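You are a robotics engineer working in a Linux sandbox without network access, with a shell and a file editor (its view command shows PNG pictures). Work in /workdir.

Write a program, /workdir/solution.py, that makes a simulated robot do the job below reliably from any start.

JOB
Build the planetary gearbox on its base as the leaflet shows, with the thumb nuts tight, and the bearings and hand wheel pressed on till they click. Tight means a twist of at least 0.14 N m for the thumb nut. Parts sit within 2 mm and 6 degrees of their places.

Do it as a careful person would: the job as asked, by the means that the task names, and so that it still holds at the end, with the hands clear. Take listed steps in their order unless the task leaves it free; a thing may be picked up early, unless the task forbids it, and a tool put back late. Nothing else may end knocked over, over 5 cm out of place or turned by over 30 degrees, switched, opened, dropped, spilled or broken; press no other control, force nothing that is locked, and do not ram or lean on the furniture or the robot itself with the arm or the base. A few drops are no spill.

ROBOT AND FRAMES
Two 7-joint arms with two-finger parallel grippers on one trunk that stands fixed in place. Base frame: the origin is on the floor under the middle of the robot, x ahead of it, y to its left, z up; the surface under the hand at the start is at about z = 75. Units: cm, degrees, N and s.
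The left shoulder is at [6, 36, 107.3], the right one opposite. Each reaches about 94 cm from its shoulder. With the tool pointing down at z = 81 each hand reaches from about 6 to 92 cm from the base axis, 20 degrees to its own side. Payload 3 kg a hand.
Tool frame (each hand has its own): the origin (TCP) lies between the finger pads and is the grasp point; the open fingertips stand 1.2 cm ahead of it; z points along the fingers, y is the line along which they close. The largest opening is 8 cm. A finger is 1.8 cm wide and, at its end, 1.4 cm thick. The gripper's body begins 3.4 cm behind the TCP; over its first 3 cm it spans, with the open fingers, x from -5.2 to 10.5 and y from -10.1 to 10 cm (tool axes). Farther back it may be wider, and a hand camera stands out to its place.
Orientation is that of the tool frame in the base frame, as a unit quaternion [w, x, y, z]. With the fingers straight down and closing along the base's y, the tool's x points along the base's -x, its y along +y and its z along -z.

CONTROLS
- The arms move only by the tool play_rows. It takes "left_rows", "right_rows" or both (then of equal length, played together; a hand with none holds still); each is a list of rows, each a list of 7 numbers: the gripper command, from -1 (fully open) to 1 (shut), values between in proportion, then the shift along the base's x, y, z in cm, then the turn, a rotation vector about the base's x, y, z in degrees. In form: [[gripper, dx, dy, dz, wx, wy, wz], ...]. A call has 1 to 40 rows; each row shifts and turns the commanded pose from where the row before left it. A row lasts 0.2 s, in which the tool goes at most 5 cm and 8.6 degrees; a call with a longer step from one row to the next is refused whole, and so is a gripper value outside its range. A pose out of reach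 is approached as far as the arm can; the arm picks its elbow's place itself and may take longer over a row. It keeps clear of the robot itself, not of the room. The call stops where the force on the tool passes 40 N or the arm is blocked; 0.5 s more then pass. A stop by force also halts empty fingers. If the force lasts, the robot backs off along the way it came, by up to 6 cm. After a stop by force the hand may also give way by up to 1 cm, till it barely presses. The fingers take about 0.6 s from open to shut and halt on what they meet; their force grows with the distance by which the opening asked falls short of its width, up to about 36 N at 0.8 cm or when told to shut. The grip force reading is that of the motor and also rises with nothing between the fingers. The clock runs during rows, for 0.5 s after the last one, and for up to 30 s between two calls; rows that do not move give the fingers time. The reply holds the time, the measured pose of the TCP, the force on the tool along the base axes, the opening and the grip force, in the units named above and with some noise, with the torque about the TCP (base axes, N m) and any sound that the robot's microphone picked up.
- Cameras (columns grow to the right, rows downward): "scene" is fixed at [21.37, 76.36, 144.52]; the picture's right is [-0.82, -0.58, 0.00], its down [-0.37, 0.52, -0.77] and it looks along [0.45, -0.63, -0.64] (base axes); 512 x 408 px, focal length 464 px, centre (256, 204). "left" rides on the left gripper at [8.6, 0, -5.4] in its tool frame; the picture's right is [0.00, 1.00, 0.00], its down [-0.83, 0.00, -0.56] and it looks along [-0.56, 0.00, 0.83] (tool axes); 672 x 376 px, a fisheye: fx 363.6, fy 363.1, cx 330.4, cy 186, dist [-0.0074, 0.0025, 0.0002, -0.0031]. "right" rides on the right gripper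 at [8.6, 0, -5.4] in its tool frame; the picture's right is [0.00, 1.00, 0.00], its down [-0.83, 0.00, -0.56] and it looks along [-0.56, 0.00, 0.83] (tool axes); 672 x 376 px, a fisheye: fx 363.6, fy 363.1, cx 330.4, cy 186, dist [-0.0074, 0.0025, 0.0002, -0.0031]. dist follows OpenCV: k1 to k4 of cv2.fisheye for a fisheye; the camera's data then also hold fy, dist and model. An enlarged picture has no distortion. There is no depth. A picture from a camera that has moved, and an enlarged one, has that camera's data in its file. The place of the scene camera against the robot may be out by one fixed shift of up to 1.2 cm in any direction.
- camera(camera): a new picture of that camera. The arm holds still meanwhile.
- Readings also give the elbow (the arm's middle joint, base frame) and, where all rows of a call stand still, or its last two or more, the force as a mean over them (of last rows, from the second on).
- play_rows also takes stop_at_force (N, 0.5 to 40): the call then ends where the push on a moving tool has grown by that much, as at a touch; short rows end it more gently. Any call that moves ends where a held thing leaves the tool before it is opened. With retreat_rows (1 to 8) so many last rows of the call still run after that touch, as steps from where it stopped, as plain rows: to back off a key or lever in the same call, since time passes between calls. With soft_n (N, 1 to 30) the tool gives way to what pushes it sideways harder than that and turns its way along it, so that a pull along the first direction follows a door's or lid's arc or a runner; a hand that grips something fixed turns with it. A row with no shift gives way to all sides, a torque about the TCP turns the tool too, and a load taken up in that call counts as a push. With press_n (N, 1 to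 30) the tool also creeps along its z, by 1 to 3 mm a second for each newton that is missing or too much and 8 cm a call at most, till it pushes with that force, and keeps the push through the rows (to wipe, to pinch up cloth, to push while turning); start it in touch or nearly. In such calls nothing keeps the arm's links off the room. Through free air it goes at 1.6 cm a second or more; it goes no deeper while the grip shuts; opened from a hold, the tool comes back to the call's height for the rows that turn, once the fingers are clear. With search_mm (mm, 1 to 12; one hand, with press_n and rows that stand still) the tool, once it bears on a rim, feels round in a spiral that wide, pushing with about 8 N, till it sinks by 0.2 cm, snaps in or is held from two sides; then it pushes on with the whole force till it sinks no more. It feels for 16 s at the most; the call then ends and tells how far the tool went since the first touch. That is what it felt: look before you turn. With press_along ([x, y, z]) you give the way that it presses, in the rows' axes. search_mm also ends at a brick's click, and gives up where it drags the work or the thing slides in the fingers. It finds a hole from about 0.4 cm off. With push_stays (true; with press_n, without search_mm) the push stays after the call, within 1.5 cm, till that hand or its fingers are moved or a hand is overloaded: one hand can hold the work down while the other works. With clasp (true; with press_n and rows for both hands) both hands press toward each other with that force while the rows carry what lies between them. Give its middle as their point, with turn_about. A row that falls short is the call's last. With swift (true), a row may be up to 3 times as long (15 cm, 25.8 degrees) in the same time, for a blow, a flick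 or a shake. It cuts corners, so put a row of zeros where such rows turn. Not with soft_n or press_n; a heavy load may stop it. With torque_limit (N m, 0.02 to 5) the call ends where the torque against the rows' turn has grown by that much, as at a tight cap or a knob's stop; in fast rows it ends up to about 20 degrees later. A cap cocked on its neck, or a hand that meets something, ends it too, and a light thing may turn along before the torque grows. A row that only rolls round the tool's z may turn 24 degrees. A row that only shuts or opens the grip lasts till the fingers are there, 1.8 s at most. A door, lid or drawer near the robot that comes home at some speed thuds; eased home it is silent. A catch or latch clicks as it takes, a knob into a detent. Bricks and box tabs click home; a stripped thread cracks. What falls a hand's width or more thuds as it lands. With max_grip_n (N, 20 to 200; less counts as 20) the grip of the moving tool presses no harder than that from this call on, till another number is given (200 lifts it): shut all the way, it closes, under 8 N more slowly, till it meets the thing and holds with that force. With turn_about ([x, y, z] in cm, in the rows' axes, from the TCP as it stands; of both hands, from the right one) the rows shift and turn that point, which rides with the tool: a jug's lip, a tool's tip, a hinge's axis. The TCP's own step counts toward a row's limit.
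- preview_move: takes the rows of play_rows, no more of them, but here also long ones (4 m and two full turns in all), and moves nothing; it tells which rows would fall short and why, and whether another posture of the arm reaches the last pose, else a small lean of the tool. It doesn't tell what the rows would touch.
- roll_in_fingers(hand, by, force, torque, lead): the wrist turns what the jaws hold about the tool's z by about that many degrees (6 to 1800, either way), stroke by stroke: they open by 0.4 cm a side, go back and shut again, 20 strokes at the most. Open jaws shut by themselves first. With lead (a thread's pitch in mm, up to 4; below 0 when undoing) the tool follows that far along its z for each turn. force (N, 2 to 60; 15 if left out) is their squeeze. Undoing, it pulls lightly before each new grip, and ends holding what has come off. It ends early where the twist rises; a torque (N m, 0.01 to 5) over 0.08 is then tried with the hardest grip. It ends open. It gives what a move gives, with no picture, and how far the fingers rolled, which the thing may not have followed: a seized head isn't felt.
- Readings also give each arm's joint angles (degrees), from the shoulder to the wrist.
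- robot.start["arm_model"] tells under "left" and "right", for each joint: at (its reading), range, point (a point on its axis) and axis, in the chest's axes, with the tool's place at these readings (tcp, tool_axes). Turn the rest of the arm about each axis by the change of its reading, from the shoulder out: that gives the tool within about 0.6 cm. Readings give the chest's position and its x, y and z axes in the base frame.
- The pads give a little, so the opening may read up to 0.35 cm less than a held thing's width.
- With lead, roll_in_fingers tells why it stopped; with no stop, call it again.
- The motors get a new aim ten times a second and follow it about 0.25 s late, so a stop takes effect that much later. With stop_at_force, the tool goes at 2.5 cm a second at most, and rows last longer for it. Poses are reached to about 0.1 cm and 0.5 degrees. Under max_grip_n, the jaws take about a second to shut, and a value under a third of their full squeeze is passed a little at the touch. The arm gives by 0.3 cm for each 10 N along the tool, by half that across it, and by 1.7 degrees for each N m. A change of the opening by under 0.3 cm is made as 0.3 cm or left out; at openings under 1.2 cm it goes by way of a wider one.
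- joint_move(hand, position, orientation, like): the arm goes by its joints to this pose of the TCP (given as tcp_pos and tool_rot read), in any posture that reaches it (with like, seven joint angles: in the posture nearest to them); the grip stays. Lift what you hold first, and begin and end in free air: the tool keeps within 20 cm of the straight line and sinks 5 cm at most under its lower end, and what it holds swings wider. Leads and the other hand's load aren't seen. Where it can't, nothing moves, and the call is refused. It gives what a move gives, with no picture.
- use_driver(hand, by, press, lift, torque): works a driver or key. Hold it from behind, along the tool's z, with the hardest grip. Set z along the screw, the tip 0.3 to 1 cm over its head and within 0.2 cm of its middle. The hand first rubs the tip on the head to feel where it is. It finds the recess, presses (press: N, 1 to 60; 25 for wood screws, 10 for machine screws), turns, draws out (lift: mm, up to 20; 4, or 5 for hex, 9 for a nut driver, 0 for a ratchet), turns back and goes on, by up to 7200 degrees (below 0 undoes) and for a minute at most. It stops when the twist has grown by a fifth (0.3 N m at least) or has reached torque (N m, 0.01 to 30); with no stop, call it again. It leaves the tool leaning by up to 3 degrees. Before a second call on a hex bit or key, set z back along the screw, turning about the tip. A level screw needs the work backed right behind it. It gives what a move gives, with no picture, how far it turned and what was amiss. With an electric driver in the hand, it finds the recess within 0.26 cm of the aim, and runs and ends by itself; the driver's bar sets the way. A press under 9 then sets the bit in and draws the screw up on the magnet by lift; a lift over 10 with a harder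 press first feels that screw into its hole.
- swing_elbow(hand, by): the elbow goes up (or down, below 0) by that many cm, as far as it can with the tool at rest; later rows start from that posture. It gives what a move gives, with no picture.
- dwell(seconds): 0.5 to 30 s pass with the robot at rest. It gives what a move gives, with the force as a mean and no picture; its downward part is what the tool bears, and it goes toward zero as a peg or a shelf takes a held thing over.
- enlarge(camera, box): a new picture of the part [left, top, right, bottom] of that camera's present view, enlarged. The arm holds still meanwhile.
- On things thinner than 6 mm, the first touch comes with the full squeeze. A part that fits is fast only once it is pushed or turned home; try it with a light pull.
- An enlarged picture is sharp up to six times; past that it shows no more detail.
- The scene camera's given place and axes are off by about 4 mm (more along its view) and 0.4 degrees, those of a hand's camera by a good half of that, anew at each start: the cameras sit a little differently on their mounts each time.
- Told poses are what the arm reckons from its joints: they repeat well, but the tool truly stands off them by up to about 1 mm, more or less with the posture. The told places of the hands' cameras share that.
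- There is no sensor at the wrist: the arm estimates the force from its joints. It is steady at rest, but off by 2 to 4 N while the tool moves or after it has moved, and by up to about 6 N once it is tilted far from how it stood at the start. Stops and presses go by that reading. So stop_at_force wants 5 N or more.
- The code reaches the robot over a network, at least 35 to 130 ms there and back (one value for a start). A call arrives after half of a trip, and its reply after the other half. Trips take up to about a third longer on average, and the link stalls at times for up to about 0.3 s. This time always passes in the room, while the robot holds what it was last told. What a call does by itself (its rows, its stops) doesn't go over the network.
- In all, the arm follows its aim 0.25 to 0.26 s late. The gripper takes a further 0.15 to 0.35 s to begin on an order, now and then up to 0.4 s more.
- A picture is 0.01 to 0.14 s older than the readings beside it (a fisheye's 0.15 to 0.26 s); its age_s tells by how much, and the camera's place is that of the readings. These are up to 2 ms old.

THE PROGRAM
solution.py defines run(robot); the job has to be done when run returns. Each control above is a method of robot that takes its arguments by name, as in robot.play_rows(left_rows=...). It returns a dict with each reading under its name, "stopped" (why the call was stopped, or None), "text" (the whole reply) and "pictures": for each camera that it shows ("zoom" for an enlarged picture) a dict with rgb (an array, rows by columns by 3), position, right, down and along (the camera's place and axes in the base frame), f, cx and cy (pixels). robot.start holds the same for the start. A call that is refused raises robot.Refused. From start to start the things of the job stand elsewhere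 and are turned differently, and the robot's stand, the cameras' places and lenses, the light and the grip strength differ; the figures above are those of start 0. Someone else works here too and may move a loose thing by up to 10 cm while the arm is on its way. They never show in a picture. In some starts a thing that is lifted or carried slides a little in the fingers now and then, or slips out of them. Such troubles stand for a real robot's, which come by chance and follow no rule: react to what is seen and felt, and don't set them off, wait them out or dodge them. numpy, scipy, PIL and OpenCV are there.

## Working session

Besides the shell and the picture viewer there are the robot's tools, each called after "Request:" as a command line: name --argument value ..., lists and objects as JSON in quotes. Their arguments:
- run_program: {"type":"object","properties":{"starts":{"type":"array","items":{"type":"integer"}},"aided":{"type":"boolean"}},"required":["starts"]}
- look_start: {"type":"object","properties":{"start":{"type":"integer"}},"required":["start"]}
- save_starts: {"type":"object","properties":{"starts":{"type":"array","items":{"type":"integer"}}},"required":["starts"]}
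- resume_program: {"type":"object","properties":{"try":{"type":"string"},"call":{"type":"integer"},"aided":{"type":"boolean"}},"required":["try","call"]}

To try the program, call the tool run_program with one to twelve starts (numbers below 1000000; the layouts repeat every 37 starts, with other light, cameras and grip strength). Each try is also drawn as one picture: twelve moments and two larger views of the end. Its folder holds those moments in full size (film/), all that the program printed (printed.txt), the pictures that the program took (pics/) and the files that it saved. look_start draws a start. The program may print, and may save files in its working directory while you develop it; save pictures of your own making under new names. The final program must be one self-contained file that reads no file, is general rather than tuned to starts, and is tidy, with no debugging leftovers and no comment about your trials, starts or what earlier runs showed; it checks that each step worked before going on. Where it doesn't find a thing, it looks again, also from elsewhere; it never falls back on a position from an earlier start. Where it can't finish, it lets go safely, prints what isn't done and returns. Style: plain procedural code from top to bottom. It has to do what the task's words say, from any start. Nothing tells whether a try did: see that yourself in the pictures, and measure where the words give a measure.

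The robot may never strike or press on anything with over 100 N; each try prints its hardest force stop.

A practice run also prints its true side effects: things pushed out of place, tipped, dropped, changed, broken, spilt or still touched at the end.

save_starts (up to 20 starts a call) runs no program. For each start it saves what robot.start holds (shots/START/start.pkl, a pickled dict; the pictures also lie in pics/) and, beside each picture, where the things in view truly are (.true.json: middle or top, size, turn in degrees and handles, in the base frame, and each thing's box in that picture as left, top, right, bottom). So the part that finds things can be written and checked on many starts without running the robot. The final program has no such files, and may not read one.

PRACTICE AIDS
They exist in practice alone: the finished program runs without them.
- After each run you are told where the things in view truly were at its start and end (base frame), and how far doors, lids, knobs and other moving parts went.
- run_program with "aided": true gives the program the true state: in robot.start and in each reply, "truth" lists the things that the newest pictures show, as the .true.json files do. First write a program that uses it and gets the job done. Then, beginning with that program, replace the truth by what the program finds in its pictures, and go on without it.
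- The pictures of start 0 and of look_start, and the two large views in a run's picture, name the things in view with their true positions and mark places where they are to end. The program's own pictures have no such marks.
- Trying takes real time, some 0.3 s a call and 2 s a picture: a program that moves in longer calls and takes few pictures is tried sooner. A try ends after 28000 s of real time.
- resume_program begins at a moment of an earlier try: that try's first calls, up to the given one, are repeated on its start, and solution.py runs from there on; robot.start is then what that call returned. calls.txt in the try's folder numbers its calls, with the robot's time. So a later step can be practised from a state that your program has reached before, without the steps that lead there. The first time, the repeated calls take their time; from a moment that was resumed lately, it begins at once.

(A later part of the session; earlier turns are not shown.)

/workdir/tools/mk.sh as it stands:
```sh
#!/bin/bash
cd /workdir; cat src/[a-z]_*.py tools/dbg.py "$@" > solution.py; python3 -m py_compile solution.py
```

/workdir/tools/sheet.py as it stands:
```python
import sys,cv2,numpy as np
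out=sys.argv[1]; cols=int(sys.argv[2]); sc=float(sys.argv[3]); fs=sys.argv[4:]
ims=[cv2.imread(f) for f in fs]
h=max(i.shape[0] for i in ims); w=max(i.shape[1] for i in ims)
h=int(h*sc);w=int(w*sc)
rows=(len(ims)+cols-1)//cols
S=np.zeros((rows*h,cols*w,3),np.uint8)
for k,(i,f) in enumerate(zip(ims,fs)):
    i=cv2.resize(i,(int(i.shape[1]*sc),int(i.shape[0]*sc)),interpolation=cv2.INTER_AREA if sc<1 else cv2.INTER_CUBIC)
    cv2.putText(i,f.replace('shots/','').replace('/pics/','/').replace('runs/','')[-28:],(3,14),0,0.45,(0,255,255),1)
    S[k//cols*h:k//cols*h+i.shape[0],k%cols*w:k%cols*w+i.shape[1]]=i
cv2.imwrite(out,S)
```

```bash
cd /workdir; for s in 1 2 3 5 7 8 11 12; do echo "--- $s"; grep -n -E "Setback|SLID|BASEMOVED|heard|twist" runs/023_start$s/printed.txt | grep -v "heard: snap" | sed -E 's/tilt \[[^]]*\]//; s/  +/ /g' | cut -c1-150 | awk '/twist/{printf "%s ", $NF; next} {print}' | head -40; echo; done
```

```text
--- 1
19:Setback: the bearing is not where it was
-0.02 0.30 0.20 378: base base [74.19 2.97 75.08] yaw -16.2 s 0.84 [ 0.69 -0.68 0.02] dbg_1008 BASEMOVED
0.03 0.17 428:Setback: the left hand met something as it turned
431:Setback: the base is not where it was
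0.18 0.23 454: base base [73.53 5.21 75.09] yaw -44.9 s 0.85 [ 0.54 0.51 -0. ] dbg_1207 BASEMOVED

--- 2
13: base base [73.89 3.57 74.97] yaw 177.9 s 0.87 [ 0.09 -0.54 -0.03] dbg_0068 BASEMOVED
133: held sun gear [73.58 3.58 79.53] yaw -3.3 s 0.84 moved [ 0.24 0.05 -0.2 ] [ -2.7 1. -164.5] w 0.77 dbg_0367 SLID
145: base base [74.12 3.54 74.98] yaw 177.9 s 0.73 [ 0.22 -0.04 0.01] dbg_0397 BASEMOVED
259: base base [74.08 3.52 75.05] yaw 177.9 s 0.68 [ 0.17 -0.06 0.13] dbg_0678 BASEMOVED
283: base base [73.91 3.6 74.97] yaw 177.9 s 0.67 [-0.21 0.03 0.02] dbg_0742 BASEMOVED
0.24 329: base base [73.72 3.75 74.98] yaw 172.5 s 0.63 [-0.16 0.16 -0.01] dbg_0856 BASEMOVED
0.24 374: base base [73.84 3.7 74.98] yaw 171.6 s 0.83 [ 0.2 -0.08 0. ] dbg_0967 BASEMOVED
383: base base [73.62 3.76 74.92] yaw 171.8 s 0.87 [-0.22 0.06 -0.06] dbg_0988 BASEMOVED
-0.08 0.16 0.08 0.17 0.18 0.33 434: base base [73.2 2.8 74.97] yaw 156.1 s 0.89 [-0.42 -0.96 0.05] dbg_1097 BASEMOVED
449: base base [73.16 2.81 75.02] yaw 156.0 s 0.84 [-0.21 0.06 -0.04] dbg_1141 BASEMOVED

--- 3
138: held upper carrier [72.43 11.47 84.56] yaw -93.5 s 0.82 moved [-0. -0.02 0.41] [-0.1 -0. -0.2] w 4.36 dbg_0357 SLID
275:Setback: the bearing slipped out of the fingers
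0.21 0.05 388:Setback: the left hand met something as it turned
391: base base [72.1 9.55 74.94] yaw -107.4 s 0.85 [-0.34 -2.03 0.05] dbg_1013 BASEMOVED
0.09 0.25 426: base base [72.06 9.42 74.94] yaw -110.1 s 0.85 [ 0.05 -0.19 -0.04] dbg_1093 BASEMOVED
0.25 
--- 5
13: base base [74.02 4.19 75.01] yaw 170.6 s 0.89 [-0.06 -0.46 -0.01] dbg_0068 BASEMOVED
96: held planet [72.28 4.57 85.09] yaw 45.6 s 0.91 moved [0.23 0.01 0.03] [ 0. -1.1 -0.3] w 1.76 dbg_0278 SLID
128: held sun gear [74.19 4.05 84.81] yaw -167.0 s 0.91 moved [-0.11 0.04 0.21] [ 0.4 -0.7 -0.4] w 0.76 dbg_0354 SLID
162: held spacer ring [74.03 4.18 83.93] yaw -69.5 s 0.78 moved [0.03 0.01 0.62] [-0. -0. -0.1] w 5.84 dbg_0439 SLID
208: held planet [72.52 4.68 84.92] yaw -114.1 s 0.85 moved [0.08 0.09 0.18] [ 0.1 -0.4 -0.3] w 1.72 dbg_0559 SLID
283:Setback: the bearing did not go in
0.15 341:Setback: the left hand met something as it turned
344: base base [73.99 5.96 75.01] yaw 165.3 s 0.74 [-0. 1.82 0.02] dbg_0898 BASEMOVED
0.14 0.19 0.19 370:Setback: the left hand met something as it turned
373: base base [74.87 7.27 75.01] yaw 163.9 s 0.77 [0.88 1.32 0. ] dbg_0950 BASEMOVED
0.15 0.12 0.17 399:Setback: the left hand met something as it turned
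402: base base [76.06 8.49 75. ] yaw 165.0 s 0.75 [ 1.19 1.21 -0.01] dbg_1002 BASEMOVED
0.15 0.08 0.19 0.13 0.15 440:Setback: the thumb nut did not get tight
443: base base [77.68 8.42 75.02] yaw 137.8 s 0.85 [ 1.62 -0.07 0.02] dbg_1074 BASEMOVED
0.11 0.15 0.16 0.20 476:Setback: the left hand met something as it turned
479: base base [79.37 9.44 75.02] yaw 131.7 s 0.76 [1.68 1.02 0. ] dbg_1138 BASEMOVED
0.15 0.11 0.15 0.13 0.14 517:Setback: the thumb nut did not get tight
0.08 0.10 0.08 0.14 0.11 558:Setback: the thumb nut did not get tight
561: base base [79.68 8.94 74.99] yaw 122.6 s 0.72 [ 0.32 -0.31 -0.03] dbg_1282 BASEMOVED
0.07 0.11 0.17 0.17 0.13 599:Setback: the thumb nut did not get tight

--- 7
213:Setback: there is no room to grip the ring gear
-0.25 -0.00 337:Setback: the left hand met something as it turned
340: base base [75.49 13.29 75.03] yaw -21.2 s 0.80 [ 0.06 -1.85 0.05] dbg_0838 BASEMOVED
-0.00 0.11 0.04 0.03 0.01 378:Setback: the thumb nut did not get tight
381: base base [74.05 13.37 74.99] yaw -46.4 s 0.64 [-1.43 0.08 -0.04] dbg_0910 BASEMOVED
-0.02 0.04 0.04 -0.00 0.08 419:Setback: the thumb nut did not get tight
422:Setback: the base is not where it was
429: base base [71.52 15.07 75.01] yaw -93.7 s 0.80 [ 0.14 -0.39 0.01] dbg_1007 BASEMOVED
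-0.05 441:Setback: the left hand met something as it turned
444:Setback: the base is not where it was
459:Setback: the left hand met something as it turned
462: base base [70.76 18.69 75.02] yaw -128.8 s 0.70 [-1.71 0.42 0. ] dbg_1079 BASEMOVED
-0.01 -0.00 0.05 488:Setback: the left hand met something as it turned

--- 8
13: base base [76.02 8.14 75. ] yaw 11.1 s 0.86 [0.43 0.09 0.02] dbg_0068 BASEMOVED
208: base base [76.1 8.36 74.98] yaw 11.0 s 0.79 [0.09 0.24 0.01] dbg_0549 BASEMOVED
222: held planet [75.43 6.89 81.68] yaw 63.8 s 0.55 moved [ 0.02 -0.04 -0.33] [-0.8 -0.3 -0.5] w 1.78 dbg_0573 SLID
223:Setback: the planet did not go in
228: held planet [75.44 6.97 83.72] yaw 81.0 s 0.46 moved [-0. 0.13 0.86] [ -1.3 0.1 -19.2] w 1.78 dbg_0580 SLID
230: held planet [75.44 6.8 82.67] yaw 101.8 s 0.55 moved [ 0.01 -0.03 -0.36] [0.6 0.5 1.6] w 1.78 dbg_0585 SLID
232: held planet [75.72 7.11 81.36] yaw 101.3 s 0.54 moved [-0.24 0.02 0.15] [0.1 0.2 2.1] w 1.78 dbg_0596 SLID
236: held planet [75.52 6.89 81.24] yaw 103.8 s 0.61 moved [-0.04 -0.01 -0.28] [-0.2 -0.2 -0.3] w 1.78 dbg_0604 SLID
238: held planet [75.69 7.26 80.29] yaw 103.2 s 0.67 moved [-0.27 0.02 0.97] [-0.2 -0.1 0.5] w 1.78 dbg_0608 SLID
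244: base base [76.04 8.13 74.98] yaw 11.1 s 0.73 [-0.09 -0.2 -0.02] dbg_0621 BASEMOVED
247:Setback: the planet does not sit at its place
252:Setback: the planet is not where it was
260:Setback: no planet is to be had
268:Setback: no planet is to be had
276:Setback: no planet is to be had
284:Setback: no planet is to be had
292:Setback: no planet is to be had

--- 11
224: held ring gear [75.68 14.15 85.56] yaw -103.2 s 0.86 moved [-0.17 -0.12 0.05] [ 0.1 -0. 0.1] w 5.85 dbg_0561 SLID
0.10 0.25 344: base base [76.36 13.12 74.94] yaw 86.3 s 0.79 [ 0.63 -0.74 0.01] dbg_0864 BASEMOVED
0.26 0.10 0.19 0.24 436:Setback: the base is not where it was
0.24 
--- 12
0.48 334: base base [73.51 10.41 74.98] yaw -165.5 s 0.72 [-0.18 0.24 0.01] dbg_0855 BASEMOVED
0.16 0.46 376: base base [71.81 10.81 75.01] yaw 177.4 s 0.80 [-1.65 0.38 0.06] dbg_0960 BASEMOVED
0.11 0.44 
```

```bash
cd /workdir; sed -n 196,252p runs/023_start8/printed.txt | cut -c1-230; python3 tools/sheet.py tmp/s.png 4 0.6 runs/023_start8/dbg_{0563,0564,0568,0569,0573,0580,0585,0596,0604,0608,0614,0621}.jpg 2>&1 | tail -1; ls runs/023_start8/dbg_05[5-9]* runs/023_start8/dbg_06[0-3]* | xargs -n1 basename | tr '\n' ' '
```

```text
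  held planet [75.01  9.51 82.36] yaw 21.5 tilt [ 0.2 -0.4] s 0.83 moved [ 0.08 -0.   -0.02] [-0.2  0.1 -0.2] w 1.74 dbg_0518 
  approach [-0.03  -0.003  1.313] F [0.3 1.5 3.2]
  inserted [0.022 0.02  0.004] F [0.6 1.3 4.6]
  base base [76.02  8.12 74.98] yaw 11.1 tilt [-0.  0.] s 0.77 [-0.   -0.01  0.02] dbg_0528 
      sun r 0.044 a 87.3 h 3.289 yaw -94.8 t 0.8 s 0.86 | upp r 0.029 a -49.6 h 4.644 yaw -6.4 t 0.1 s 0.70 | pla r 1.639 a -6.8 h 5.616 yaw 9.1 t 0.5 s 0.85 | pla r 1.605 a 113.4 h 5.645 yaw 10.8 t 0.9 s 0.88
  SEAT planet r 1.604 a 113.4 h 5.650 yaw 10.8 tilt 0.6 s 0.87 high 0.04
=== call 528 STEP 11 planet t 816.1 real 1230 cpu 201
pick right planet [ 83.23 -32.96  75.  ] yaw 0.0 tilt [-0.  0.] s 0.69 -> [75.4  6.6 80.6] turn=10 offset=-0.22 height=0.4 lean=7 cost=0.11 take_yaw=10.02 put_yaw=73.82 rooms=[0.06, 0.22]
  located planet [ 83.33 -33.    75.01] yaw 0.3 tilt [-0.  0.] s 0.92 [ 0.1  -0.04  0.01] 0 dbg_0534
  located planet [ 83.46 -33.01  75.01] yaw 0.1 tilt [-0. -0.] s 0.97 [ 0.12 -0.01  0.01] -0 dbg_0539
  held planet [ 83.31 -32.97  78.07] yaw 0.1 tilt [ 0.4 -0.1] s 0.85 moved [ 0.09  0.04 -0.1 ] [-0.1  0.4  0. ] w 1.78 dbg_0545 
  grip turn=30 offset=-0.22 height=0.4 lean=7 cost=0.11 take_yaw=-9.74 put_yaw=53.82 rooms=[0.17, 0.18]
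  base base [76.1   8.36 74.98] yaw 11.0 tilt [-0.  0.] s 0.79 [0.09 0.24 0.01] dbg_0549 BASEMOVED
      sun r 0.044 a 87.3 h 3.289 yaw -94.8 t 0.8 s 0.86 | upp r 0.029 a -49.6 h 4.644 yaw -6.4 t 0.1 s 0.70 | pla r 1.684 a -6.3 h 5.621 yaw 9.5 t 0.5 s 0.88 | pla r 1.588 a 111.7 h 5.654 yaw 10.4 t 0.6 s 0.89
  held planet [75.23  6.67 85.25] yaw 46.1 tilt [0.4 0.2] s 0.78 moved [ 0.03 -0.03 -0.03] [0.1 0.1 0.1] w 1.78 dbg_0550 
  base base [76.11  8.36 75.05] yaw 10.8 tilt [-0.  0.] s 0.75 [ 0.01 -0.    0.07] dbg_0554 
  held planet [75.37  6.85 82.26] yaw 65.6 tilt [0.7 0.7] s 0.47 moved [ 0.06  0.1  -0.  ] [-0.5 -0.2 -1.8] w 1.78 dbg_0555 
  approach [0.024 0.01  1.242] F [-0.1  1.7  1.9]
    [559] >> stopped in row 16 (right hand): the force on the tool changed by as much as was asked; the commanded pose now lies on the row's li | 
    [559] play: p [75.82  7.13 83.14] err [0.08 0.04 1.  ] F [-0.2, 1.2, 1.9] M [-0.21, 0.18, 0.0] w 1.78 t 862.8
  held planet [75.33  7.05 81.63] yaw 73.3 tilt [0.7 0.1] s 0.45 moved [-0.07  0.1   0.06] [-1.2  0.  -9.6] w 1.78 dbg_0561 
    [563] wiggled: p [75.78  6.94 83.12] err [-0.    0.03  0.3 ] F [-0.3, 1.0, 5.5] M [-0.44, 0.35, 0.02] w 1.78 t 871.0
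  held planet [75.53  6.96 81.64] yaw 63.0 tilt [0.2 0.1] s 0.47 moved [ 0.04 -0.02 -0.02] [ 0.2 -0.2  0.3] w 1.78 dbg_0565 
    [567] wiggled: p [75.87  7.   83.12] err [0.07 0.05 0.3 ] F [-0.2, 0.6, 6.8] M [-0.35, 0.14, -0.06] w 1.78 t 880.8
  held planet [75.51  7.03 81.62] yaw 66.7 tilt [0.7 0.2] s 0.44 moved [-0.04  0.07  0.02] [-0.5  0.1 -3.6] w 1.78 dbg_0569 
    [571] wiggled: p [75.83  6.83 82.88] err [ 0.01 -0.02  0.08] F [-1.5, 0.7, 3.2] M [-0.26, 0.01, -0.08] w 1.78 t 890.8
  held planet [75.43  6.89 81.68] yaw 63.8 tilt [ 0.6 -0.9] s 0.55 moved [ 0.02 -0.04 -0.33] [-0.8 -0.3 -0.5] w 1.78 dbg_0573 SLID
Setback: the planet did not go in
=== call 573 BACKOFF t 893.0 real 1408 cpu 208
=== call 576 STEP 11 planet t 898.0 real 1425 cpu 208
  base base [76.14  8.35 74.99] yaw 11.0 tilt [-0.  0.] s 0.73 [ 0.03 -0.01 -0.06] dbg_0579 
      sun r 0.044 a 87.3 h 3.289 yaw -94.8 t 0.8 s 0.86 | upp r 0.029 a -49.6 h 4.644 yaw -6.4 t 0.1 s 0.70 | pla r 1.719 a -6.4 h 5.622 yaw 13.6 t 0.5 s 0.77 | pla r 1.483 a 116.9 h 5.648 yaw 12.1 t 0.6 s 0.83
  held planet [75.44  6.97 83.72] yaw 81.0 tilt [0.6 0.8] s 0.46 moved [-0.    0.13  0.86] [ -1.3   0.1 -19.2] w 1.78 dbg_0580 SLID
  base base [76.12  8.33 75.02] yaw 10.8 tilt [-0.  0.] s 0.75 [-0.01 -0.02  0.03] dbg_0584 
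  held planet [75.44  6.8  82.67] yaw 101.8 tilt [-0.4  1.2] s 0.55 moved [ 0.01 -0.03 -0.36] [0.6 0.5 1.6] w 1.78 dbg_0585 SLID
  approach [8.200e-02 1.000e-03 1.288e+00] F [0.9 0.6 1.1]
  held planet [75.72  7.11 81.36] yaw 101.3 tilt [-0.2  0.7] s 0.54 moved [-0.24  0.02  0.15] [0.1 0.2 2.1] w 1.78 dbg_0596 SLID
    [598] wiggled: p [75.88  6.67 83.11] err [ 0.12 -0.05  0.27] F [0.3, 0.5, 7.0] M [-0.12, 0.28, -0.06] w 1.78 t 926.0
  held planet [75.64  6.89 81.29] yaw 102.6 tilt [0.1 0.6] s 0.61 moved [-0.06 -0.    0.03] [0.1 0.2 0.7] w 1.78 dbg_0600 
    [602] wiggled: p [75.78  6.64 82.81] err [ 0.05 -0.03  0.01] F [-1.5, 1.6, 4.7] M [-0.17, 0.12, 0.01] w 1.78 t 934.6
  held planet [75.52  6.89 81.24] yaw 103.8 tilt [0.4 0.2] s 0.61 moved [-0.04 -0.01 -0.28] [-0.2 -0.2 -0.3] w 1.78 dbg_0604 SLID
    [606] wiggled: p [75.76  6.7  82.76] err [0.04 0.03 0.3 ] F [-1.6, 1.4, 7.8] M [-0.12, 0.05, 0.06] w 1.78 t 942.9
  held planet [75.69  7.26 80.29] yaw 103.2 tilt [ 0.1 -0.1] s 0.67 moved [-0.27  0.02  0.97] [-0.2 -0.1  0.5] w 1.78 dbg_0608 SLID
  inserted [ 0.241  0.415 -0.371] F [-2.7  1.8 11.9]
  base base [76.13  8.33 75.01] yaw 10.9 tilt [-0.  0.] s 0.72 [ 0.   -0.   -0.01] dbg_0614 
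      upp r 0.029 a -49.6 h 4.644 yaw -6.4 t 0.1 s 0.70 | pla r 1.719 a -6.4 h 5.622 yaw 13.6 t 0.5 s 0.77 | pla r 1.524 a 124.4 h 5.641 yaw -18.3 t 0.6 s 0.86 | pla r 1.150 a -123.0 h 5.269 yaw 12.4 t 0.2 s 0.67
  SEAT planet r 1.150 a -123.0 h 5.269 yaw 12.4 tilt 0.2 s 0.67 high inf
=== call 614 STEP 11 planet t 952.4 real 1612 cpu 213
  base base [76.04  8.13 74.98] yaw 11.1 tilt [-0.  0.] s 0.73 [-0.09 -0.2  -0.02] dbg_0621 BASEMOVED
      upp r 0.029 a -49.6 h 4.644 yaw -6.4 t 0.1 s 0.70 | pla r 1.719 a -6.4 h 5.622 yaw 13.6 t 0.5 s 0.77 | pla r 1.532 a 126.6 h 5.644 yaw -18.3 t 0.6 s 0.93 | pla r 1.150 a -123.0 h 5.269 yaw 12.4 t 0.2 s 0.67
  SEAT planet r 1.573 a -125.1 h 6.268 yaw -19.3 tilt 0.4 s 0.45 high 0.66
Setback: the planet does not sit at its place
=== call 621 BACKOFF t 965.9 real 1625 cpu 215
=== call 623 STEP 11 planet t 969.6 real 1627 cpu 215
pick left planet [75.4   6.7  81.25] yaw 111.8 tilt [0.2 0.3] s 0.45 -> [75.4  6.6 80.6] turn=30 offset=-0.3 height=0.55 lean=0 cost=0.17 take_yaw=-98.18 put_yaw=-106.16 rooms=[0.36, 0.49]
  located planet [75.84  6.95 81.25] yaw 113.7 tilt [0.2 0.3] s 0.56 [ 0.44  0.25 -0.  ] 2 dbg_0626
Setback: the planet is not where it was
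AttributeError: 'NoneType' object has no attribute 'shape'
dbg_0550.jpg dbg_0554.jpg dbg_0555.jpg dbg_0561.jpg dbg_0565.jpg dbg_0569.jpg dbg_0573.jpg dbg_0579.jpg dbg_0580.jpg dbg_0584.jpg dbg_0585.jpg dbg_0596.jpg dbg_0600.jpg dbg_0604.jpg dbg_0608.jpg dbg_0614.jpg dbg_0621.jpg dbg_0626.jpg 
```

```bash
cd /workdir; python3 tools/sheet.py tmp/s.png 4 0.62 runs/023_start8/dbg_{0528,0545,0549,0550,0554,0555,0561,0580,0608,0614,0621,0626}.jpg 2>&1 | tail -1; grep -n "mount" runs/023_start*/printed.txt | cut -c1-150
```

```text
runs/023_start1/printed.txt:7:mount right [ 0.138  0.117  0.615  0.088 -0.105 -0.007]
runs/023_start1/printed.txt:9:mount left [ 0.049 -0.106  0.372 -0.012  0.15  -0.175]
runs/023_start11/printed.txt:5:mount right [ 0.131  0.053 -0.182  0.342 -0.085 -0.   ]
runs/023_start11/printed.txt:7:mount left [ 0.25  -0.045 -0.59  -0.083  0.134 -0.108]
runs/023_start12/printed.txt:5:mount right [-0.032 -0.097  0.338  0.06   0.071  0.07 ]
runs/023_start12/printed.txt:7:mount left [-0.178  0.176 -0.322 -0.125 -0.08  -0.218]
runs/023_start2/printed.txt:5:mount right [ 0.346 -0.123 -0.156  0.335  0.077 -0.139]
runs/023_start2/printed.txt:7:mount left [-0.071  0.12  -0.004 -0.187  0.11   0.229]
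runs/023_start3/printed.txt:5:mount right [-0.034 -0.059 -0.357  0.134  0.022 -0.047]
runs/023_start3/printed.txt:7:mount left [ 0.049  0.201 -0.007 -0.219  0.123 -0.002]
runs/023_start5/printed.txt:5:mount right [-0.204 -0.124 -0.067 -0.183  0.019  0.019]
runs/023_start5/printed.txt:7:mount left [-0.154 -0.056  0.028 -0.084  0.049  0.027]
runs/023_start7/printed.txt:5:mount right [ 0.026  0.048  0.043 -0.006  0.255 -0.082]
runs/023_start7/printed.txt:7:mount left [ 0.05  -0.198  0.157 -0.089  0.2   -0.325]
runs/023_start8/printed.txt:5:mount right [-0.246 -0.15  -0.125  0.174 -0.078  0.105]
runs/023_start8/printed.txt:7:mount left [ 0.132  0.056 -0.281 -0.124  0.208 -0.038]
```

View /workdir/tmp/s.png

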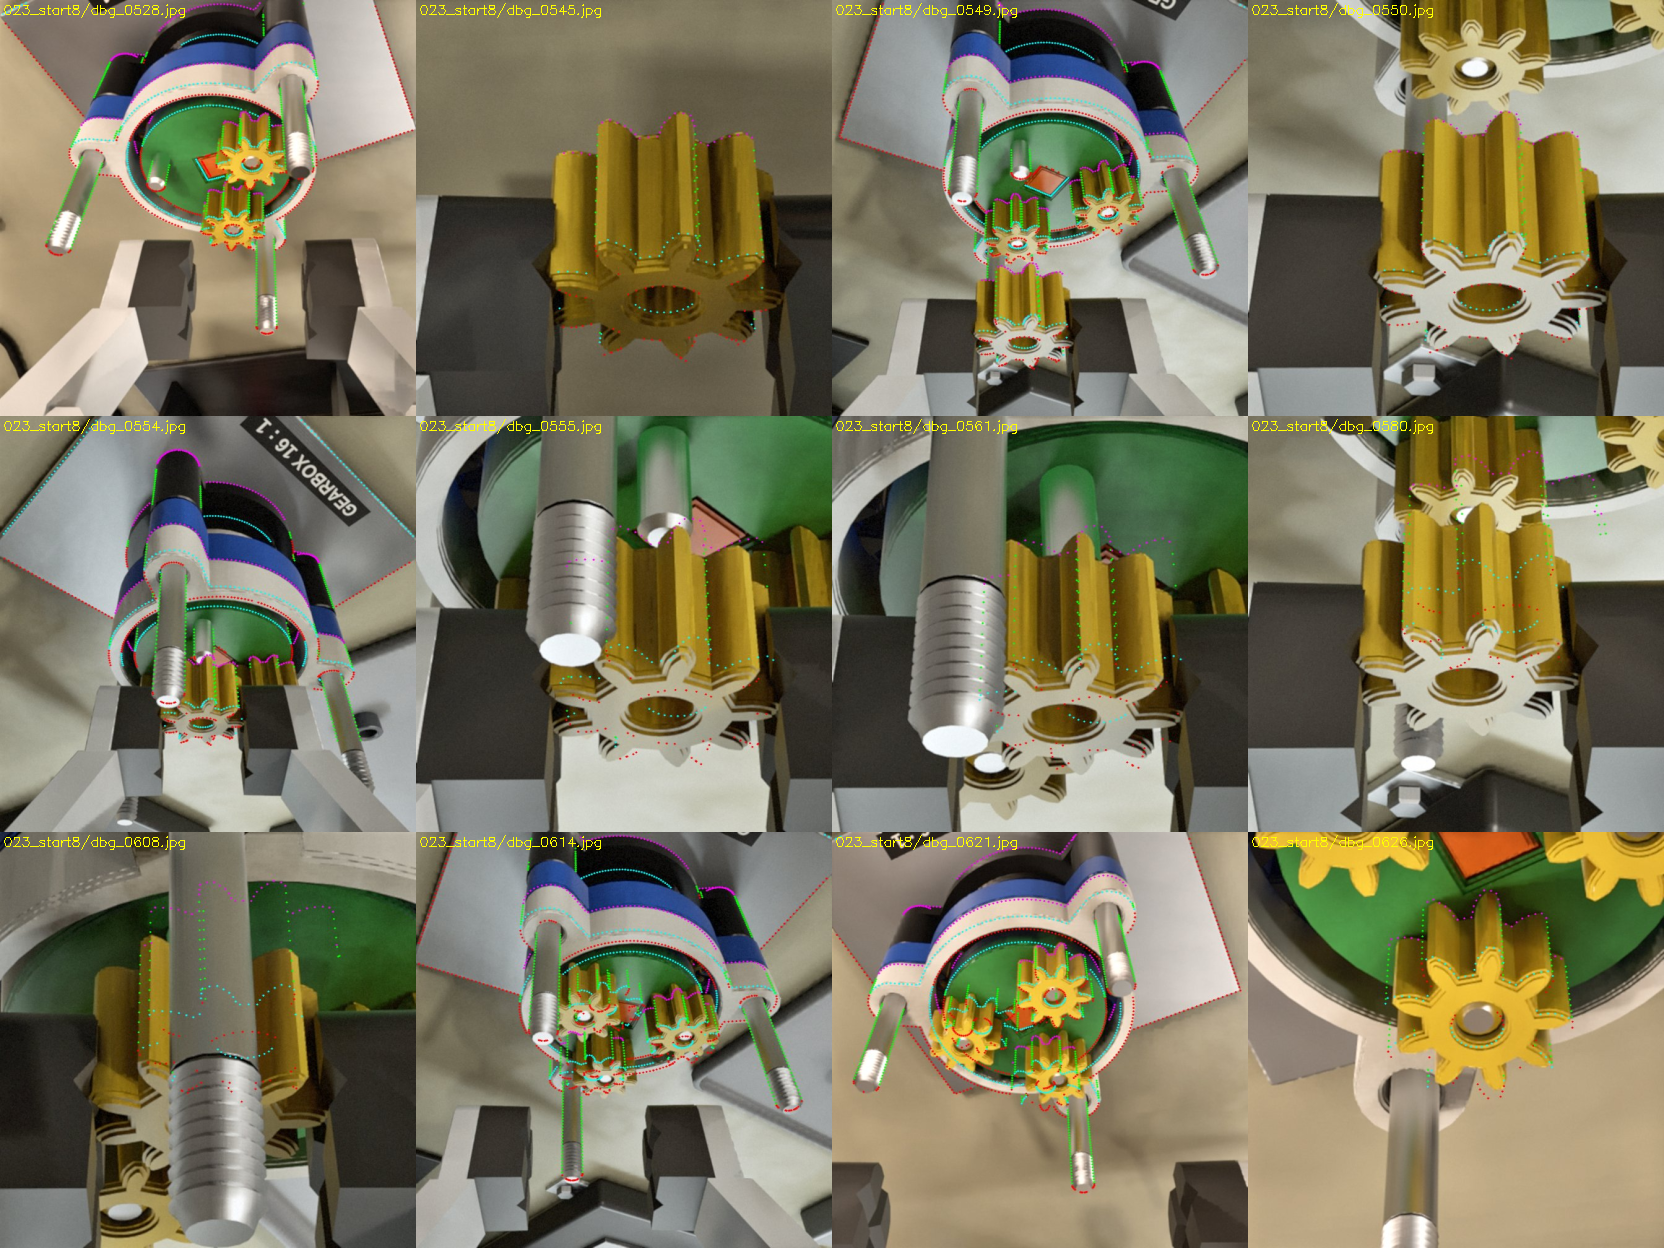

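```bash
cd /workdir; f(){ echo "--- $1"; sed -n $2p runs/023_start$1/printed.txt | sed -E 's/tilt \[[^]]*\]//; s/  +/ /g' | cut -c1-190; }; f 1 14,27; f 3 268,292; f 5 268,292; f 7 208,220; f 11 432,444; f 2 128,136
```

```text
--- 1
 cov 75.1,-32.0,75.4 0.95; han 66.5,-41.7,75.0 0.91; upp 75.9,-11.0,75.4 0.90; bea 64.9,35.6,75.4 0.90; rin 75.1,-21.5,75.4 0.89; pla 69.5,-13.0,75.4 0.89; thu 64.7,40.0,75.4 0.88; thu 64.5,
=== call 88 STEP 0 bearing t 221.9 real 707 cpu 249
=== call 88 STEP 0 bearing t 221.9 real 707 cpu 250
pick left bearing [64.94 35.61 75.4 ] yaw -0.0 s 0.90 -> [73.5 3.7 76.6] turn=0 offset=0.26 height=0.46 lean=4 cost=0.08 take_yaw=-40.0 put_yaw=-63.79 rooms=[0.71, 0.07]
 located bearing [64.94 35.55 75.41] yaw 0.0 s 0.97 [-0. -0.06 0.01] 0 dbg_0093
Setback: the bearing is not where it was
=== call 98 BACKOFF t 264.6 real 735 cpu 251
=== call 101 STEP 0 bearing t 270.3 real 739 cpu 251
stock True front 57.5 ['tray [ 72. -21.5 75. ] yaw 0.0 s 0.00', 'tray [71. 31.25 75. ] yaw 3.0 tilt [0. 0.] s 0.00'] base [73.55 3.71 75.06] yaw -3.8 tilt [0. 0.] s 0.70
 cov 75.1,-32.0,75.4 0.95; bea 67.8,34.6,75.4 0.91; thu 64.7,40.1,75.4 0.87; pla 69.5,-13.1,75.4 0.87; han 66.5,-41.7,75.0 0.87; rin 75.1,-21.5,75.4 0.87; thu 64.5,44.6,75.4 0.87; out 75.6,2
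=== call 117 STEP 0 bearing t 290.9 real 821 cpu 297
pick left bearing [67.82 34.57 75.4 ] yaw -0.0 s 0.91 -> [73.5 3.7 76.6] turn=0 offset=0.26 height=0.46 lean=4 cost=0.08 take_yaw=10.0 put_yaw=-63.79 rooms=[0.88, 0.07]
 located bearing [67.78 34.5 75.4 ] yaw 0.0 s 0.89 [-0.04 -0.07 -0. ] 0 dbg_0122
 located bearing [67.81 34.53 75.45] yaw -0.0 s 0.86 [0.03 0.03 0.05] -0 dbg_0127
--- 3
 held bearing [ 66.24 -10.39 77.42] yaw 80.4 s 0.90 moved [-0.02 0.11 0. ] [-0. 0. 0.] w 2.86 dbg_0686 
 set down bearing [ 66.27 -10.51 75.4 ] yaw 79.9 s 0.00
pick left bearing [ 66.27 -10.51 75.4 ] yaw 79.9 s 0.00 -> [72.3 11.6 82.5] turn=0 offset=0.21 height=0.9 lean=-36 cost=0.55 take_yaw=49.91 put_yaw=61.64 rooms=[9.0, 0.03]
 located bearing [ 66.3 -10.57 75.4 ] yaw 79.9 s 0.94 [ 0.03 -0.06 -0. ] -0 dbg_0697
 located bearing [ 66.34 -10.57 75.4 ] yaw 79.9 s 0.96 [ 0.04 0. -0. ] -0 dbg_0702
 [706] >> stopped in row 6 (left hand): the held thing left the tool; the commanded pose is now the measured one | 
 [706] play: p [ 66.71 -10.25 80.28] err [ 0.05 -0.06 0.01] F [-0.9, -0.9, -0.2] M [-0.14, -0.03, -0.11] w 0.0 t 1075.3
Setback: the bearing slipped out of the fingers
=== call 707 BACKOFF t 1076.5 real 1595 cpu 223
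=== call 710 STEP 15 bearing t 1081.5 real 1600 cpu 223
stock True front 54.5 ['tray [ 66.75 -16.5 75. ] yaw 0.0 s 0.00', 'tray [66.75 37. 75. ] yaw -3.0 tilt [ 0. -0.] s 0.00'] base [72.31 11.57 74.94] yaw -98.4 tilt [0. 0.] s 0.73
 han 60.8,-30.0,75.4 0.92; thu 61.6,50.8,75.4 0.87; thu 61.4,46.3,75.4 0.84; bea 67.4,-11.2,75.4 0.77; thu 60.8,-25.5,75.4 0.68
=== call 728 STEP 15 bearing t 1106.3 real 1633 cpu 236
pick left bearing [ 67.44 -11.2 75.4 ] yaw 0.0 s 0.77 -> [72.3 11.6 82.5] turn=0 offset=0.27 height=0.99 lean=-42 cost=0.64 take_yaw=-130.0 put_yaw=-178.36 rooms=[9.0, 0.03]
 located bearing [ 67.63 -11.37 75.39] yaw 0.0 s 0.86 [ 0.19 -0.17 -0.01] -0 dbg_0733
 located bearing [ 67.64 -11.32 75.37] yaw 0.0 s 0.97 [ 0.01 0.05 -0.02] 0 dbg_0738
 held bearing [ 67.6 -11.32 78.31] yaw 0.0 s 0.93 moved [-0.09 0. 0.04] [ 0.9 -0.3 0.8] w 2.84 dbg_0744 
 grip turn=0 offset=0.28 height=1.0 lean=-43.0 cost=0.65 take_yaw=-130.0 put_yaw=-138.36 rooms=[9.0, 0.03]
 base base [72.35 11.41 74.9 ] yaw -98.4 s 0.75 [ 0.04 -0.16 -0.04] dbg_0748 
 pla r 1.679 a 93.0 h 5.666 yaw 14.1 t 0.4 s 0.90 | pla r 1.625 a -149.8 h 5.635 yaw 16.7 t 0.5 s 0.79 | inp r 0.066 a 128.9 h 5.738 yaw 13.1 t 0.1 s 1.00
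 held bearing [72.14 11.62 86.88] yaw 6.7 s 0.95 moved [-0.01 0.02 -0.02] [-0.4 -0.2 -0.3] w 2.84 dbg_0749 
 base base [72.36 11.39 74.91] yaw -98.4 s 0.82 [ 0. -0.02 0.01] dbg_0753 
 held bearing [72.42 11.43 85.26] yaw -8.1 s 0.96 moved [ 0.01 -0.02 0. ] [-0.2 -0.4 -0.2] w 2.84 dbg_0754 
 approach [0.041 0.048 2.392] F [-2.4 2.4 1.6]
 held bearing [72.42 11.42 82.78] yaw -8.2 s 0.91 moved [-0.01 -0.02 -0.01] [ 0.1 -0.4 0.1] w 2.84 dbg_0765 
--- 5
 held bearing [ 65.91 -25.98 78.34] yaw 0.0 s 0.89 moved [-0.01 0.02 0.01] [ 0. -0.2 0. ] w 2.88 dbg_0713 
 grip turn=0 offset=-0.0 height=0.4 lean=0 cost=0.0 take_yaw=-10.0 put_yaw=20.28 rooms=[0.45, 0.1]
 base base [74.06 4.24 74.94] yaw 170.7 s 0.78 [ 0.01 -0.01 -0.09] dbg_0717 
 pla r 1.599 a -128.9 h 5.609 yaw 18.6 t 0.5 s 0.63 | pla r 1.608 a -7.3 h 5.664 yaw 19.4 t 0.5 s 0.66 | inp r 0.236 a 32.8 h 5.735 yaw 1.7 t 0.6 s 0.60
 held bearing [74.12 4.23 86.09] yaw 35.2 s 0.84 moved [ 0. -0.04 -0.01] [-0. -0. -0.] w 2.88 dbg_0718 
 base base [74.07 4.27 74.94] yaw 170.6 s 0.77 [ 0.01 0.03 -0.01] dbg_0722 
 held bearing [74.05 4.25 85.3 ] yaw 30.6 s 0.87 moved [-0.04 0.04 -0.01] [ 0. -0. 0.] w 2.88 dbg_0723 
 approach [-0.01 0.053 2.419] F [-1.9 0. -0.4]
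 held bearing [74.05 4.34 82.93] yaw 30.6 s 0.70 moved [ 0.08 0.01 -0.09] [-0.9 -0.4 0. ] w 2.88 dbg_0734 
 [736] wiggled: p [74.11 4.31 84.43] err [0.01 0.05 0.3 ] F [-3.8, 1.6, 5.5] M [-0.15, -0.41, 0.29] w 2.88 t 1136.3
 held bearing [74.08 4.32 82.92] yaw 30.7 s 0.66 moved [0.05 0.01 0.01] [-0.1 -0.2 0. ] w 2.88 dbg_0738 
 [740] wiggled: p [74.18 4.29 84.42] err [0.04 0.03 0.29] F [-5.8, 0.1, 4.4] M [0.06, -0.38, 0.19] w 2.88 t 1144.5
 held bearing [74.14 4.34 82.92] yaw 30.7 s 0.65 moved [-0.02 0.01 -0.01] [-0.1 -0.7 0. ] w 2.88 dbg_0742 
 [744] wiggled: p [74.17 4.26 84.36] err [0.04 0.01 0.24] F [-5.2, -0.1, 4.2] M [0.15, -0.21, 0.25] w 2.88 t 1152.7
 held bearing [74.14 4.3 82.9 ] yaw 30.7 s 0.69 moved [ 0. -0.01 -0.04] [-0.2 -1.7 0. ] w 2.88 dbg_0746 
Setback: the bearing did not go in
=== call 746 BACKOFF t 1153.8 real 1781 cpu 237
=== call 749 STEP 15 bearing t 1158.9 real 1804 cpu 237
 base base [74.07 4.26 74.95] yaw 170.7 s 0.79 [-0. -0.01 0.01] dbg_0752 
 pla r 1.599 a -128.9 h 5.609 yaw 18.6 t 0.5 s 0.63 | pla r 1.608 a -7.3 h 5.664 yaw 19.4 t 0.5 s 0.66 | inp r 0.236 a 32.8 h 5.735 yaw 1.7 t 0.6 s 0.60
 held bearing [74.13 4.24 85.49] yaw 35.1 s 0.87 moved [-0.12 -0.01 0.1 ] [ 0.8 -0.6 0. ] w 2.88 dbg_0753 
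 base base [74.08 4.27 74.92] yaw 170.6 s 0.78 [ 0.01 0.01 -0.02] dbg_0757 
 held bearing [74.06 4.26 85.24] yaw 31.2 s 0.87 moved [ 0.01 -0. 0.03] [-0. -0.1 -0. ] w 2.88 dbg_0758 
 approach [-0.04 -0.02 2.355] F [-2.5 0.9 -1.5]
 inserted [ 0.016 -0.034 0.054] F [-2.4 1.6 0.7]
--- 7
 upp r 0.027 a 172.1 h 4.621 yaw -11.3 t 0.5 s 0.67 | pla r 1.627 a -6.8 h 5.639 yaw 15.9 t 0.3 s 0.92 | pla r 1.663 a 108.1 h 5.618 yaw 16.2 t 0.1 s 0.91 | pla r 1.523 a -130.6 h 5.629 yaw 
 SEAT planet r 1.604 a -132.0 h 5.732 yaw -19.9 tilt 0.4 s 0.87 high 0.12
=== call 515 STEP 12 ring gear t 773.2 real 1182 cpu 170
pick left ring gear [ 69.96 -11.38 75.4 ] yaw 0.1 s 0.92 -> [75.5 15.1 80.7] turn=60 offset=0.45 height=0.3 lean=0 cost=0.05 take_yaw=-59.91 put_yaw=-72.5 rooms=[0.63, 0.22]
 located ring gear [ 69.96 -11.71 75.43] yaw -0.3 s 0.91 [-0. -0.32 0.03] -0 dbg_0519
Setback: there is no room to grip the ring gear
=== call 519 BACKOFF t 779.3 real 1188 cpu 171
=== call 522 STEP 12 ring gear t 782.7 real 1190 cpu 171
pick left ring gear [ 69.96 -11.71 75.43] yaw -0.3 s 0.91 -> [75.5 15.1 80.7] turn=0 offset=-0.34 height=0.36 lean=4 cost=0.08 take_yaw=-0.28 put_yaw=-12.5 rooms=[0.44, 0.22]
 located ring gear [ 69.93 -11.7 75.44] yaw -0.3 s 0.93 [-0.02 0.01 0.02] -0 dbg_0525
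 located ring gear [ 69.92 -11.74 75.45] yaw -0.4 s 0.93 [-0.02 -0.04 0.01] -0 dbg_0530
 held ring gear [ 69.94 -11.8 78.37] yaw -0.2 s 0.91 moved [-0.04 -0.04 0.01] [-0.2 -0.1 -0.2] w 5.85 dbg_0536 
 grip turn=0 offset=-0.33 height=0.34 lean=2.8 cost=0.06 take_yaw=-0.29 put_yaw=-12.5 rooms=[0.44, 0.23]
--- 11
 Mz 0.33
 Mz 0.22
 Mz 0.21
 twist 0.24
Setback: the base is not where it was
=== call 1111 BACKOFF t 1738.4 real 3244 cpu 224
=== call 1113 STEP 18 thumb nut t 1743.4 real 3247 cpu 224
stock True front 54.5 ['tray [ 67. -12.75 75. ] yaw 0.0 s 0.00', 'tray [66.25 44. 75. ] yaw -4.0 tilt [ 0. -0.] s 0.00'] base [75.51 13.2 74.93] yaw 74.9 tilt [0.1 0. ] s 0.90
 han 61.2,-26.2,75.4 0.92
=== call 1131 STEP 18 thumb nut t 1767.3 real 3304 cpu 263
=== call 1131 STEP 18 thumb nut t 1767.3 real 3305 cpu 263
 base base [75.63 13.23 74.95] yaw 75.3 s 0.94 [0.11 0.03 0.02] dbg_1136 
 SEAT thumb nut r 3.601 a 0.1 h 7.866 yaw -0.4 tilt 0.6 s 0.76 high -0.01
--- 2
 base base [73.89 3.58 74.97] yaw 177.9 s 0.80 [-0.04 -0.03 -0.02] dbg_0354 
 held sun gear [74.03 3.59 80.1 ] yaw -171.9 s 0.86 moved [-0.08 -0.03 0.08] [ 2.1 -0.9 84.6] w 0.77 dbg_0355 
 approach [-0.096 -0.01 1.429] F [ 2.1 0.3 -0.4]
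 [365] >> stopped in row 17 (left hand): the force on the tool changed by as much as was asked; the commanded pose now lies on the row's lin | 
 [365] play: p [73.73 3.54 82.08] err [ 0.05 -0.04 0.97] F [1.5, 0.2, 0.8] M [-0.08, 0.22, -0.04] w 0.77 t 614.6
 held sun gear [73.58 3.58 79.53] yaw -3.3 s 0.84 moved [ 0.24 0.05 -0.2 ] [ -2.7 1. -164.5] w 0.77 dbg_0367 SLID
 [369] wiggled: p [73.9 3.58 81.74] err [-0.02 0.02 -0.07] F [1.2, -1.0, -0.4] M [0.02, 0.09, 0.04] w 0.77 t 623.4
 inserted [ 0.015 -0.002 0.07 ] F [ 1.6 -0.5 1.7]
 base base [73.9 3.58 74.97] yaw 177.9 s 0.80 [0.01 0. 0. ] dbg_0376 
```

```bash
cd /workdir; cat tools/rs.sh tools/go.py tools/go6.py tools/ed.py; grep -n "STEP 1[6-9]" runs/023_start{7,5,1}/printed.txt | cut -c1-100 | head -30; sed -n 312,338p runs/023_start7/printed.txt | cut -c1-150
```

```text
#!/bin/bash
# rs.sh CHECKPOINT_FILE EXTRA.py : build a resuming program
cd /workdir; echo "STATE='$(cat $1)'" > tmp/state.py; shift; tools/mk.sh tmp/state.py "$@"
def run(robot):
    STOP_AFTER[0]=2
    build(restore(robot,STATE))
def run(robot):
    STOP_AFTER[0]=1
    job=restore(robot,STATE); job.base_near=True
    for a in job.arms.values(): a.calibrated=True
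    for p in job.stack: p['home']=True
    build(job)
def sub(f,a,b):
    f='/workdir/src/'+f if '/' not in f else f
    s=open(f).read(); assert s.count(a)==1,(f,a,s.count(a)); open(f,'w').write(s.replace(a,b))
runs/023_start7/printed.txt:296:=== call 726 STEP 16 thumb nut t 1050.3 real 1587 cpu 196
runs/023_start7/printed.txt:310:=== call 766 STEP 16 thumb nut t 1101.2 real 1680 cpu 201
runs/023_start7/printed.txt:339:=== call 834 STEP 16 thumb nut t 1232.4 real 2084 cpu 202
runs/023_start7/printed.txt:380:=== call 906 STEP 16 thumb nut t 1335.1 real 2447 cpu 206
runs/023_start7/printed.txt:421:=== call 978 STEP 16 thumb nut t 1439.5 real 2796 cpu 209
runs/023_start7/printed.txt:424:=== call 984 STEP 16 thumb nut t 1451.8 real 2808 cpu 213
runs/023_start7/printed.txt:427:=== call 1002 STEP 16 thumb nut t 1474.3 real 2860 cpu 250
runs/023_start7/printed.txt:428:=== call 1002 STEP 16 thumb nut t 1474.3 real 2860 cpu 250
runs/023_start7/printed.txt:443:=== call 1031 STEP 16 thumb nut t 1550.4 real 3001 cpu 254
runs/023_start7/printed.txt:446:=== call 1037 STEP 16 thumb nut t 1563.0 real 3013 cpu 256
runs/023_start7/printed.txt:449:=== call 1053 STEP 16 thumb nut t 1583.2 real 3065 cpu 290
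runs/023_start7/printed.txt:450:=== call 1053 STEP 16 thumb nut t 1583.2 real 3065 cpu 290
runs/023_start7/printed.txt:461:=== call 1075 STEP 16 thumb nut t 1646.7 real 3149 cpu 291
runs/023_start5/printed.txt:306:=== call 794 STEP 16 thumb nut t 1218.3 real 1930 cpu 242
runs/023_start5/printed.txt:320:=== call 834 STEP 16 thumb nut t 1269.2 real 2021 cpu 246
runs/023_start5/printed.txt:343:=== call 894 STEP 16 thumb nut t 1385.4 real 2358 cpu 247
runs/023_start5/printed.txt:372:=== call 946 STEP 16 thumb nut t 1465.0 real 2605 cpu 251
runs/023_start5/printed.txt:401:=== call 998 STEP 16 thumb nut t 1548.8 real 2823 cpu 255
runs/023_start5/printed.txt:442:=== call 1070 STEP 16 thumb nut t 1657.5 real 3178 cpu 260
runs/023_start5/printed.txt:478:=== call 1134 STEP 16 thumb nut t 1755.0 real 3446 cpu 264
runs/023_start5/printed.txt:519:=== call 1206 STEP 16 thumb nut t 1863.5 real 3712 cpu 268
runs/023_start5/printed.txt:560:=== call 1278 STEP 16 thumb nut t 1969.0 real 4020 cpu 270
runs/023_start1/printed.txt:303:=== call 805 STEP 16 thumb nut t 1233.8 real 2093 cpu 386
runs/023_start1/printed.txt:317:=== call 846 STEP 16 thumb nut t 1283.5 real 2179 cpu 390
runs/023_start1/printed.txt:345:=== call 911 STEP 17 thumb nut t 1409.5 real 2575 cpu 392
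runs/023_start1/printed.txt:359:=== call 951 STEP 17 thumb nut t 1459.5 real 2652 cpu 395
runs/023_start1/printed.txt:381:=== call 1008 STEP 18 thumb nut t 1570.1 real 2959 cpu 400
runs/023_start1/printed.txt:402:=== call 1077 STEP 18 thumb nut t 1666.9 real 3081 cpu 406
runs/023_start1/printed.txt:430:=== call 1145 STEP 18 thumb nut t 1789.2 real 3434 cpu 407
runs/023_start1/printed.txt:433:=== call 1151 STEP 18 thumb nut t 1798.3 real 3444 cpu 411
      inp r 0.039 a -111.3 h 5.630 yaw -0.9 t 0.2 s 0.94
  SEAT thumb nut r 3.581 a 119.7 h 8.431 yaw -0.2 tilt 0.2 s 0.84 high 0.56
    [777] spun -240 to -159 G 20: p [74.35 18.59 84.74] err [ 0.01  0.02 -0.11] F [-0.5, 4.6, -0.8] M [-0.12, -0.06, -0.15] w 2.1 t 1121.5
    [781] spun -240 to -159 G 18: p [74.37 18.57 84.74] err [ 0.03  0.   -0.11] F [-3.4, 4.4, 0.3] M [-0.13, -0.17, -0.05] w 2.07 t 1130.2
    [785] spun -240 to -159 G 20: p [74.35 18.55 84.68] err [ 0.01 -0.02 -0.17] F [-0.8, 1.9, -2.9] M [-0.14, -0.07, -0.2] w 2.1 t 1139.4
    [789] spun -240 to -159 G 20: p [74.31 18.55 84.74] err [-0.03 -0.02 -0.11] F [-1.0, 3.6, 0.4] M [-0.17, -0.19, -0.39] w 2.07 t 1149.6
    [793] spun -240 to -159 G 19: p [74.4  18.58 84.7 ] err [ 0.06  0.01 -0.15] F [-0.4, 1.2, 0.8] M [-0.26, -0.07, -0.2] w 2.04 t 1159.6
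    [797] spun -240 to -159 G 19: p [74.37 18.52 84.71] err [ 0.03 -0.05 -0.14] F [-0.2, -0.2, -2.8] M [0.13, -0.02, -0.16] w 2.1 t 1170.2
    [801] spun -240 to -159 G 20: p [74.36 18.55 84.76] err [ 0.02 -0.02 -0.09] F [-1.1, 1.3, -0.8] M [-0.02, -0.1, -0.28] w 2.07 t 1180.4
    [805] spun -240 to -159 G 19: p [74.36 18.56 84.68] err [ 0.02 -0.01 -0.17] F [-0.2, 1.6, -1.8] M [-0.12, -0.16, -0.09] w 2.07 t 1190.6
      Mz -0.21
      Mz -0.37
      Mz -0.18
      Mz -0.22
      Mz -0.26
  twist -0.25
    [817] spun -240 to -159 G 18: p [74.35 18.55 84.79] err [ 0.01 -0.02 -0.06] F [-2.4, 1.8, 0.3] M [0.34, 0.04, -0.21] w 2.1 t 1208.2
      Mz 0.16
      Mz 0.05
      Mz -0.12
      Mz -0.16
      Mz 0.05
  twist -0.00
    [829] >> stopped in row 8 (left hand): the held thing left the tool; the commanded pose is now the measured one | 
    [829] play: p [74.44 18.67 84.82] err [ 0.1   0.1  -0.03] F [-2.0, 3.4, -0.9] M [0.09, -0.18, -0.05] w 1.79 t 1226.0
Setback: the left hand met something as it turned
=== call 831 BACKOFF t 1228.5 real 2081 cpu 202
```

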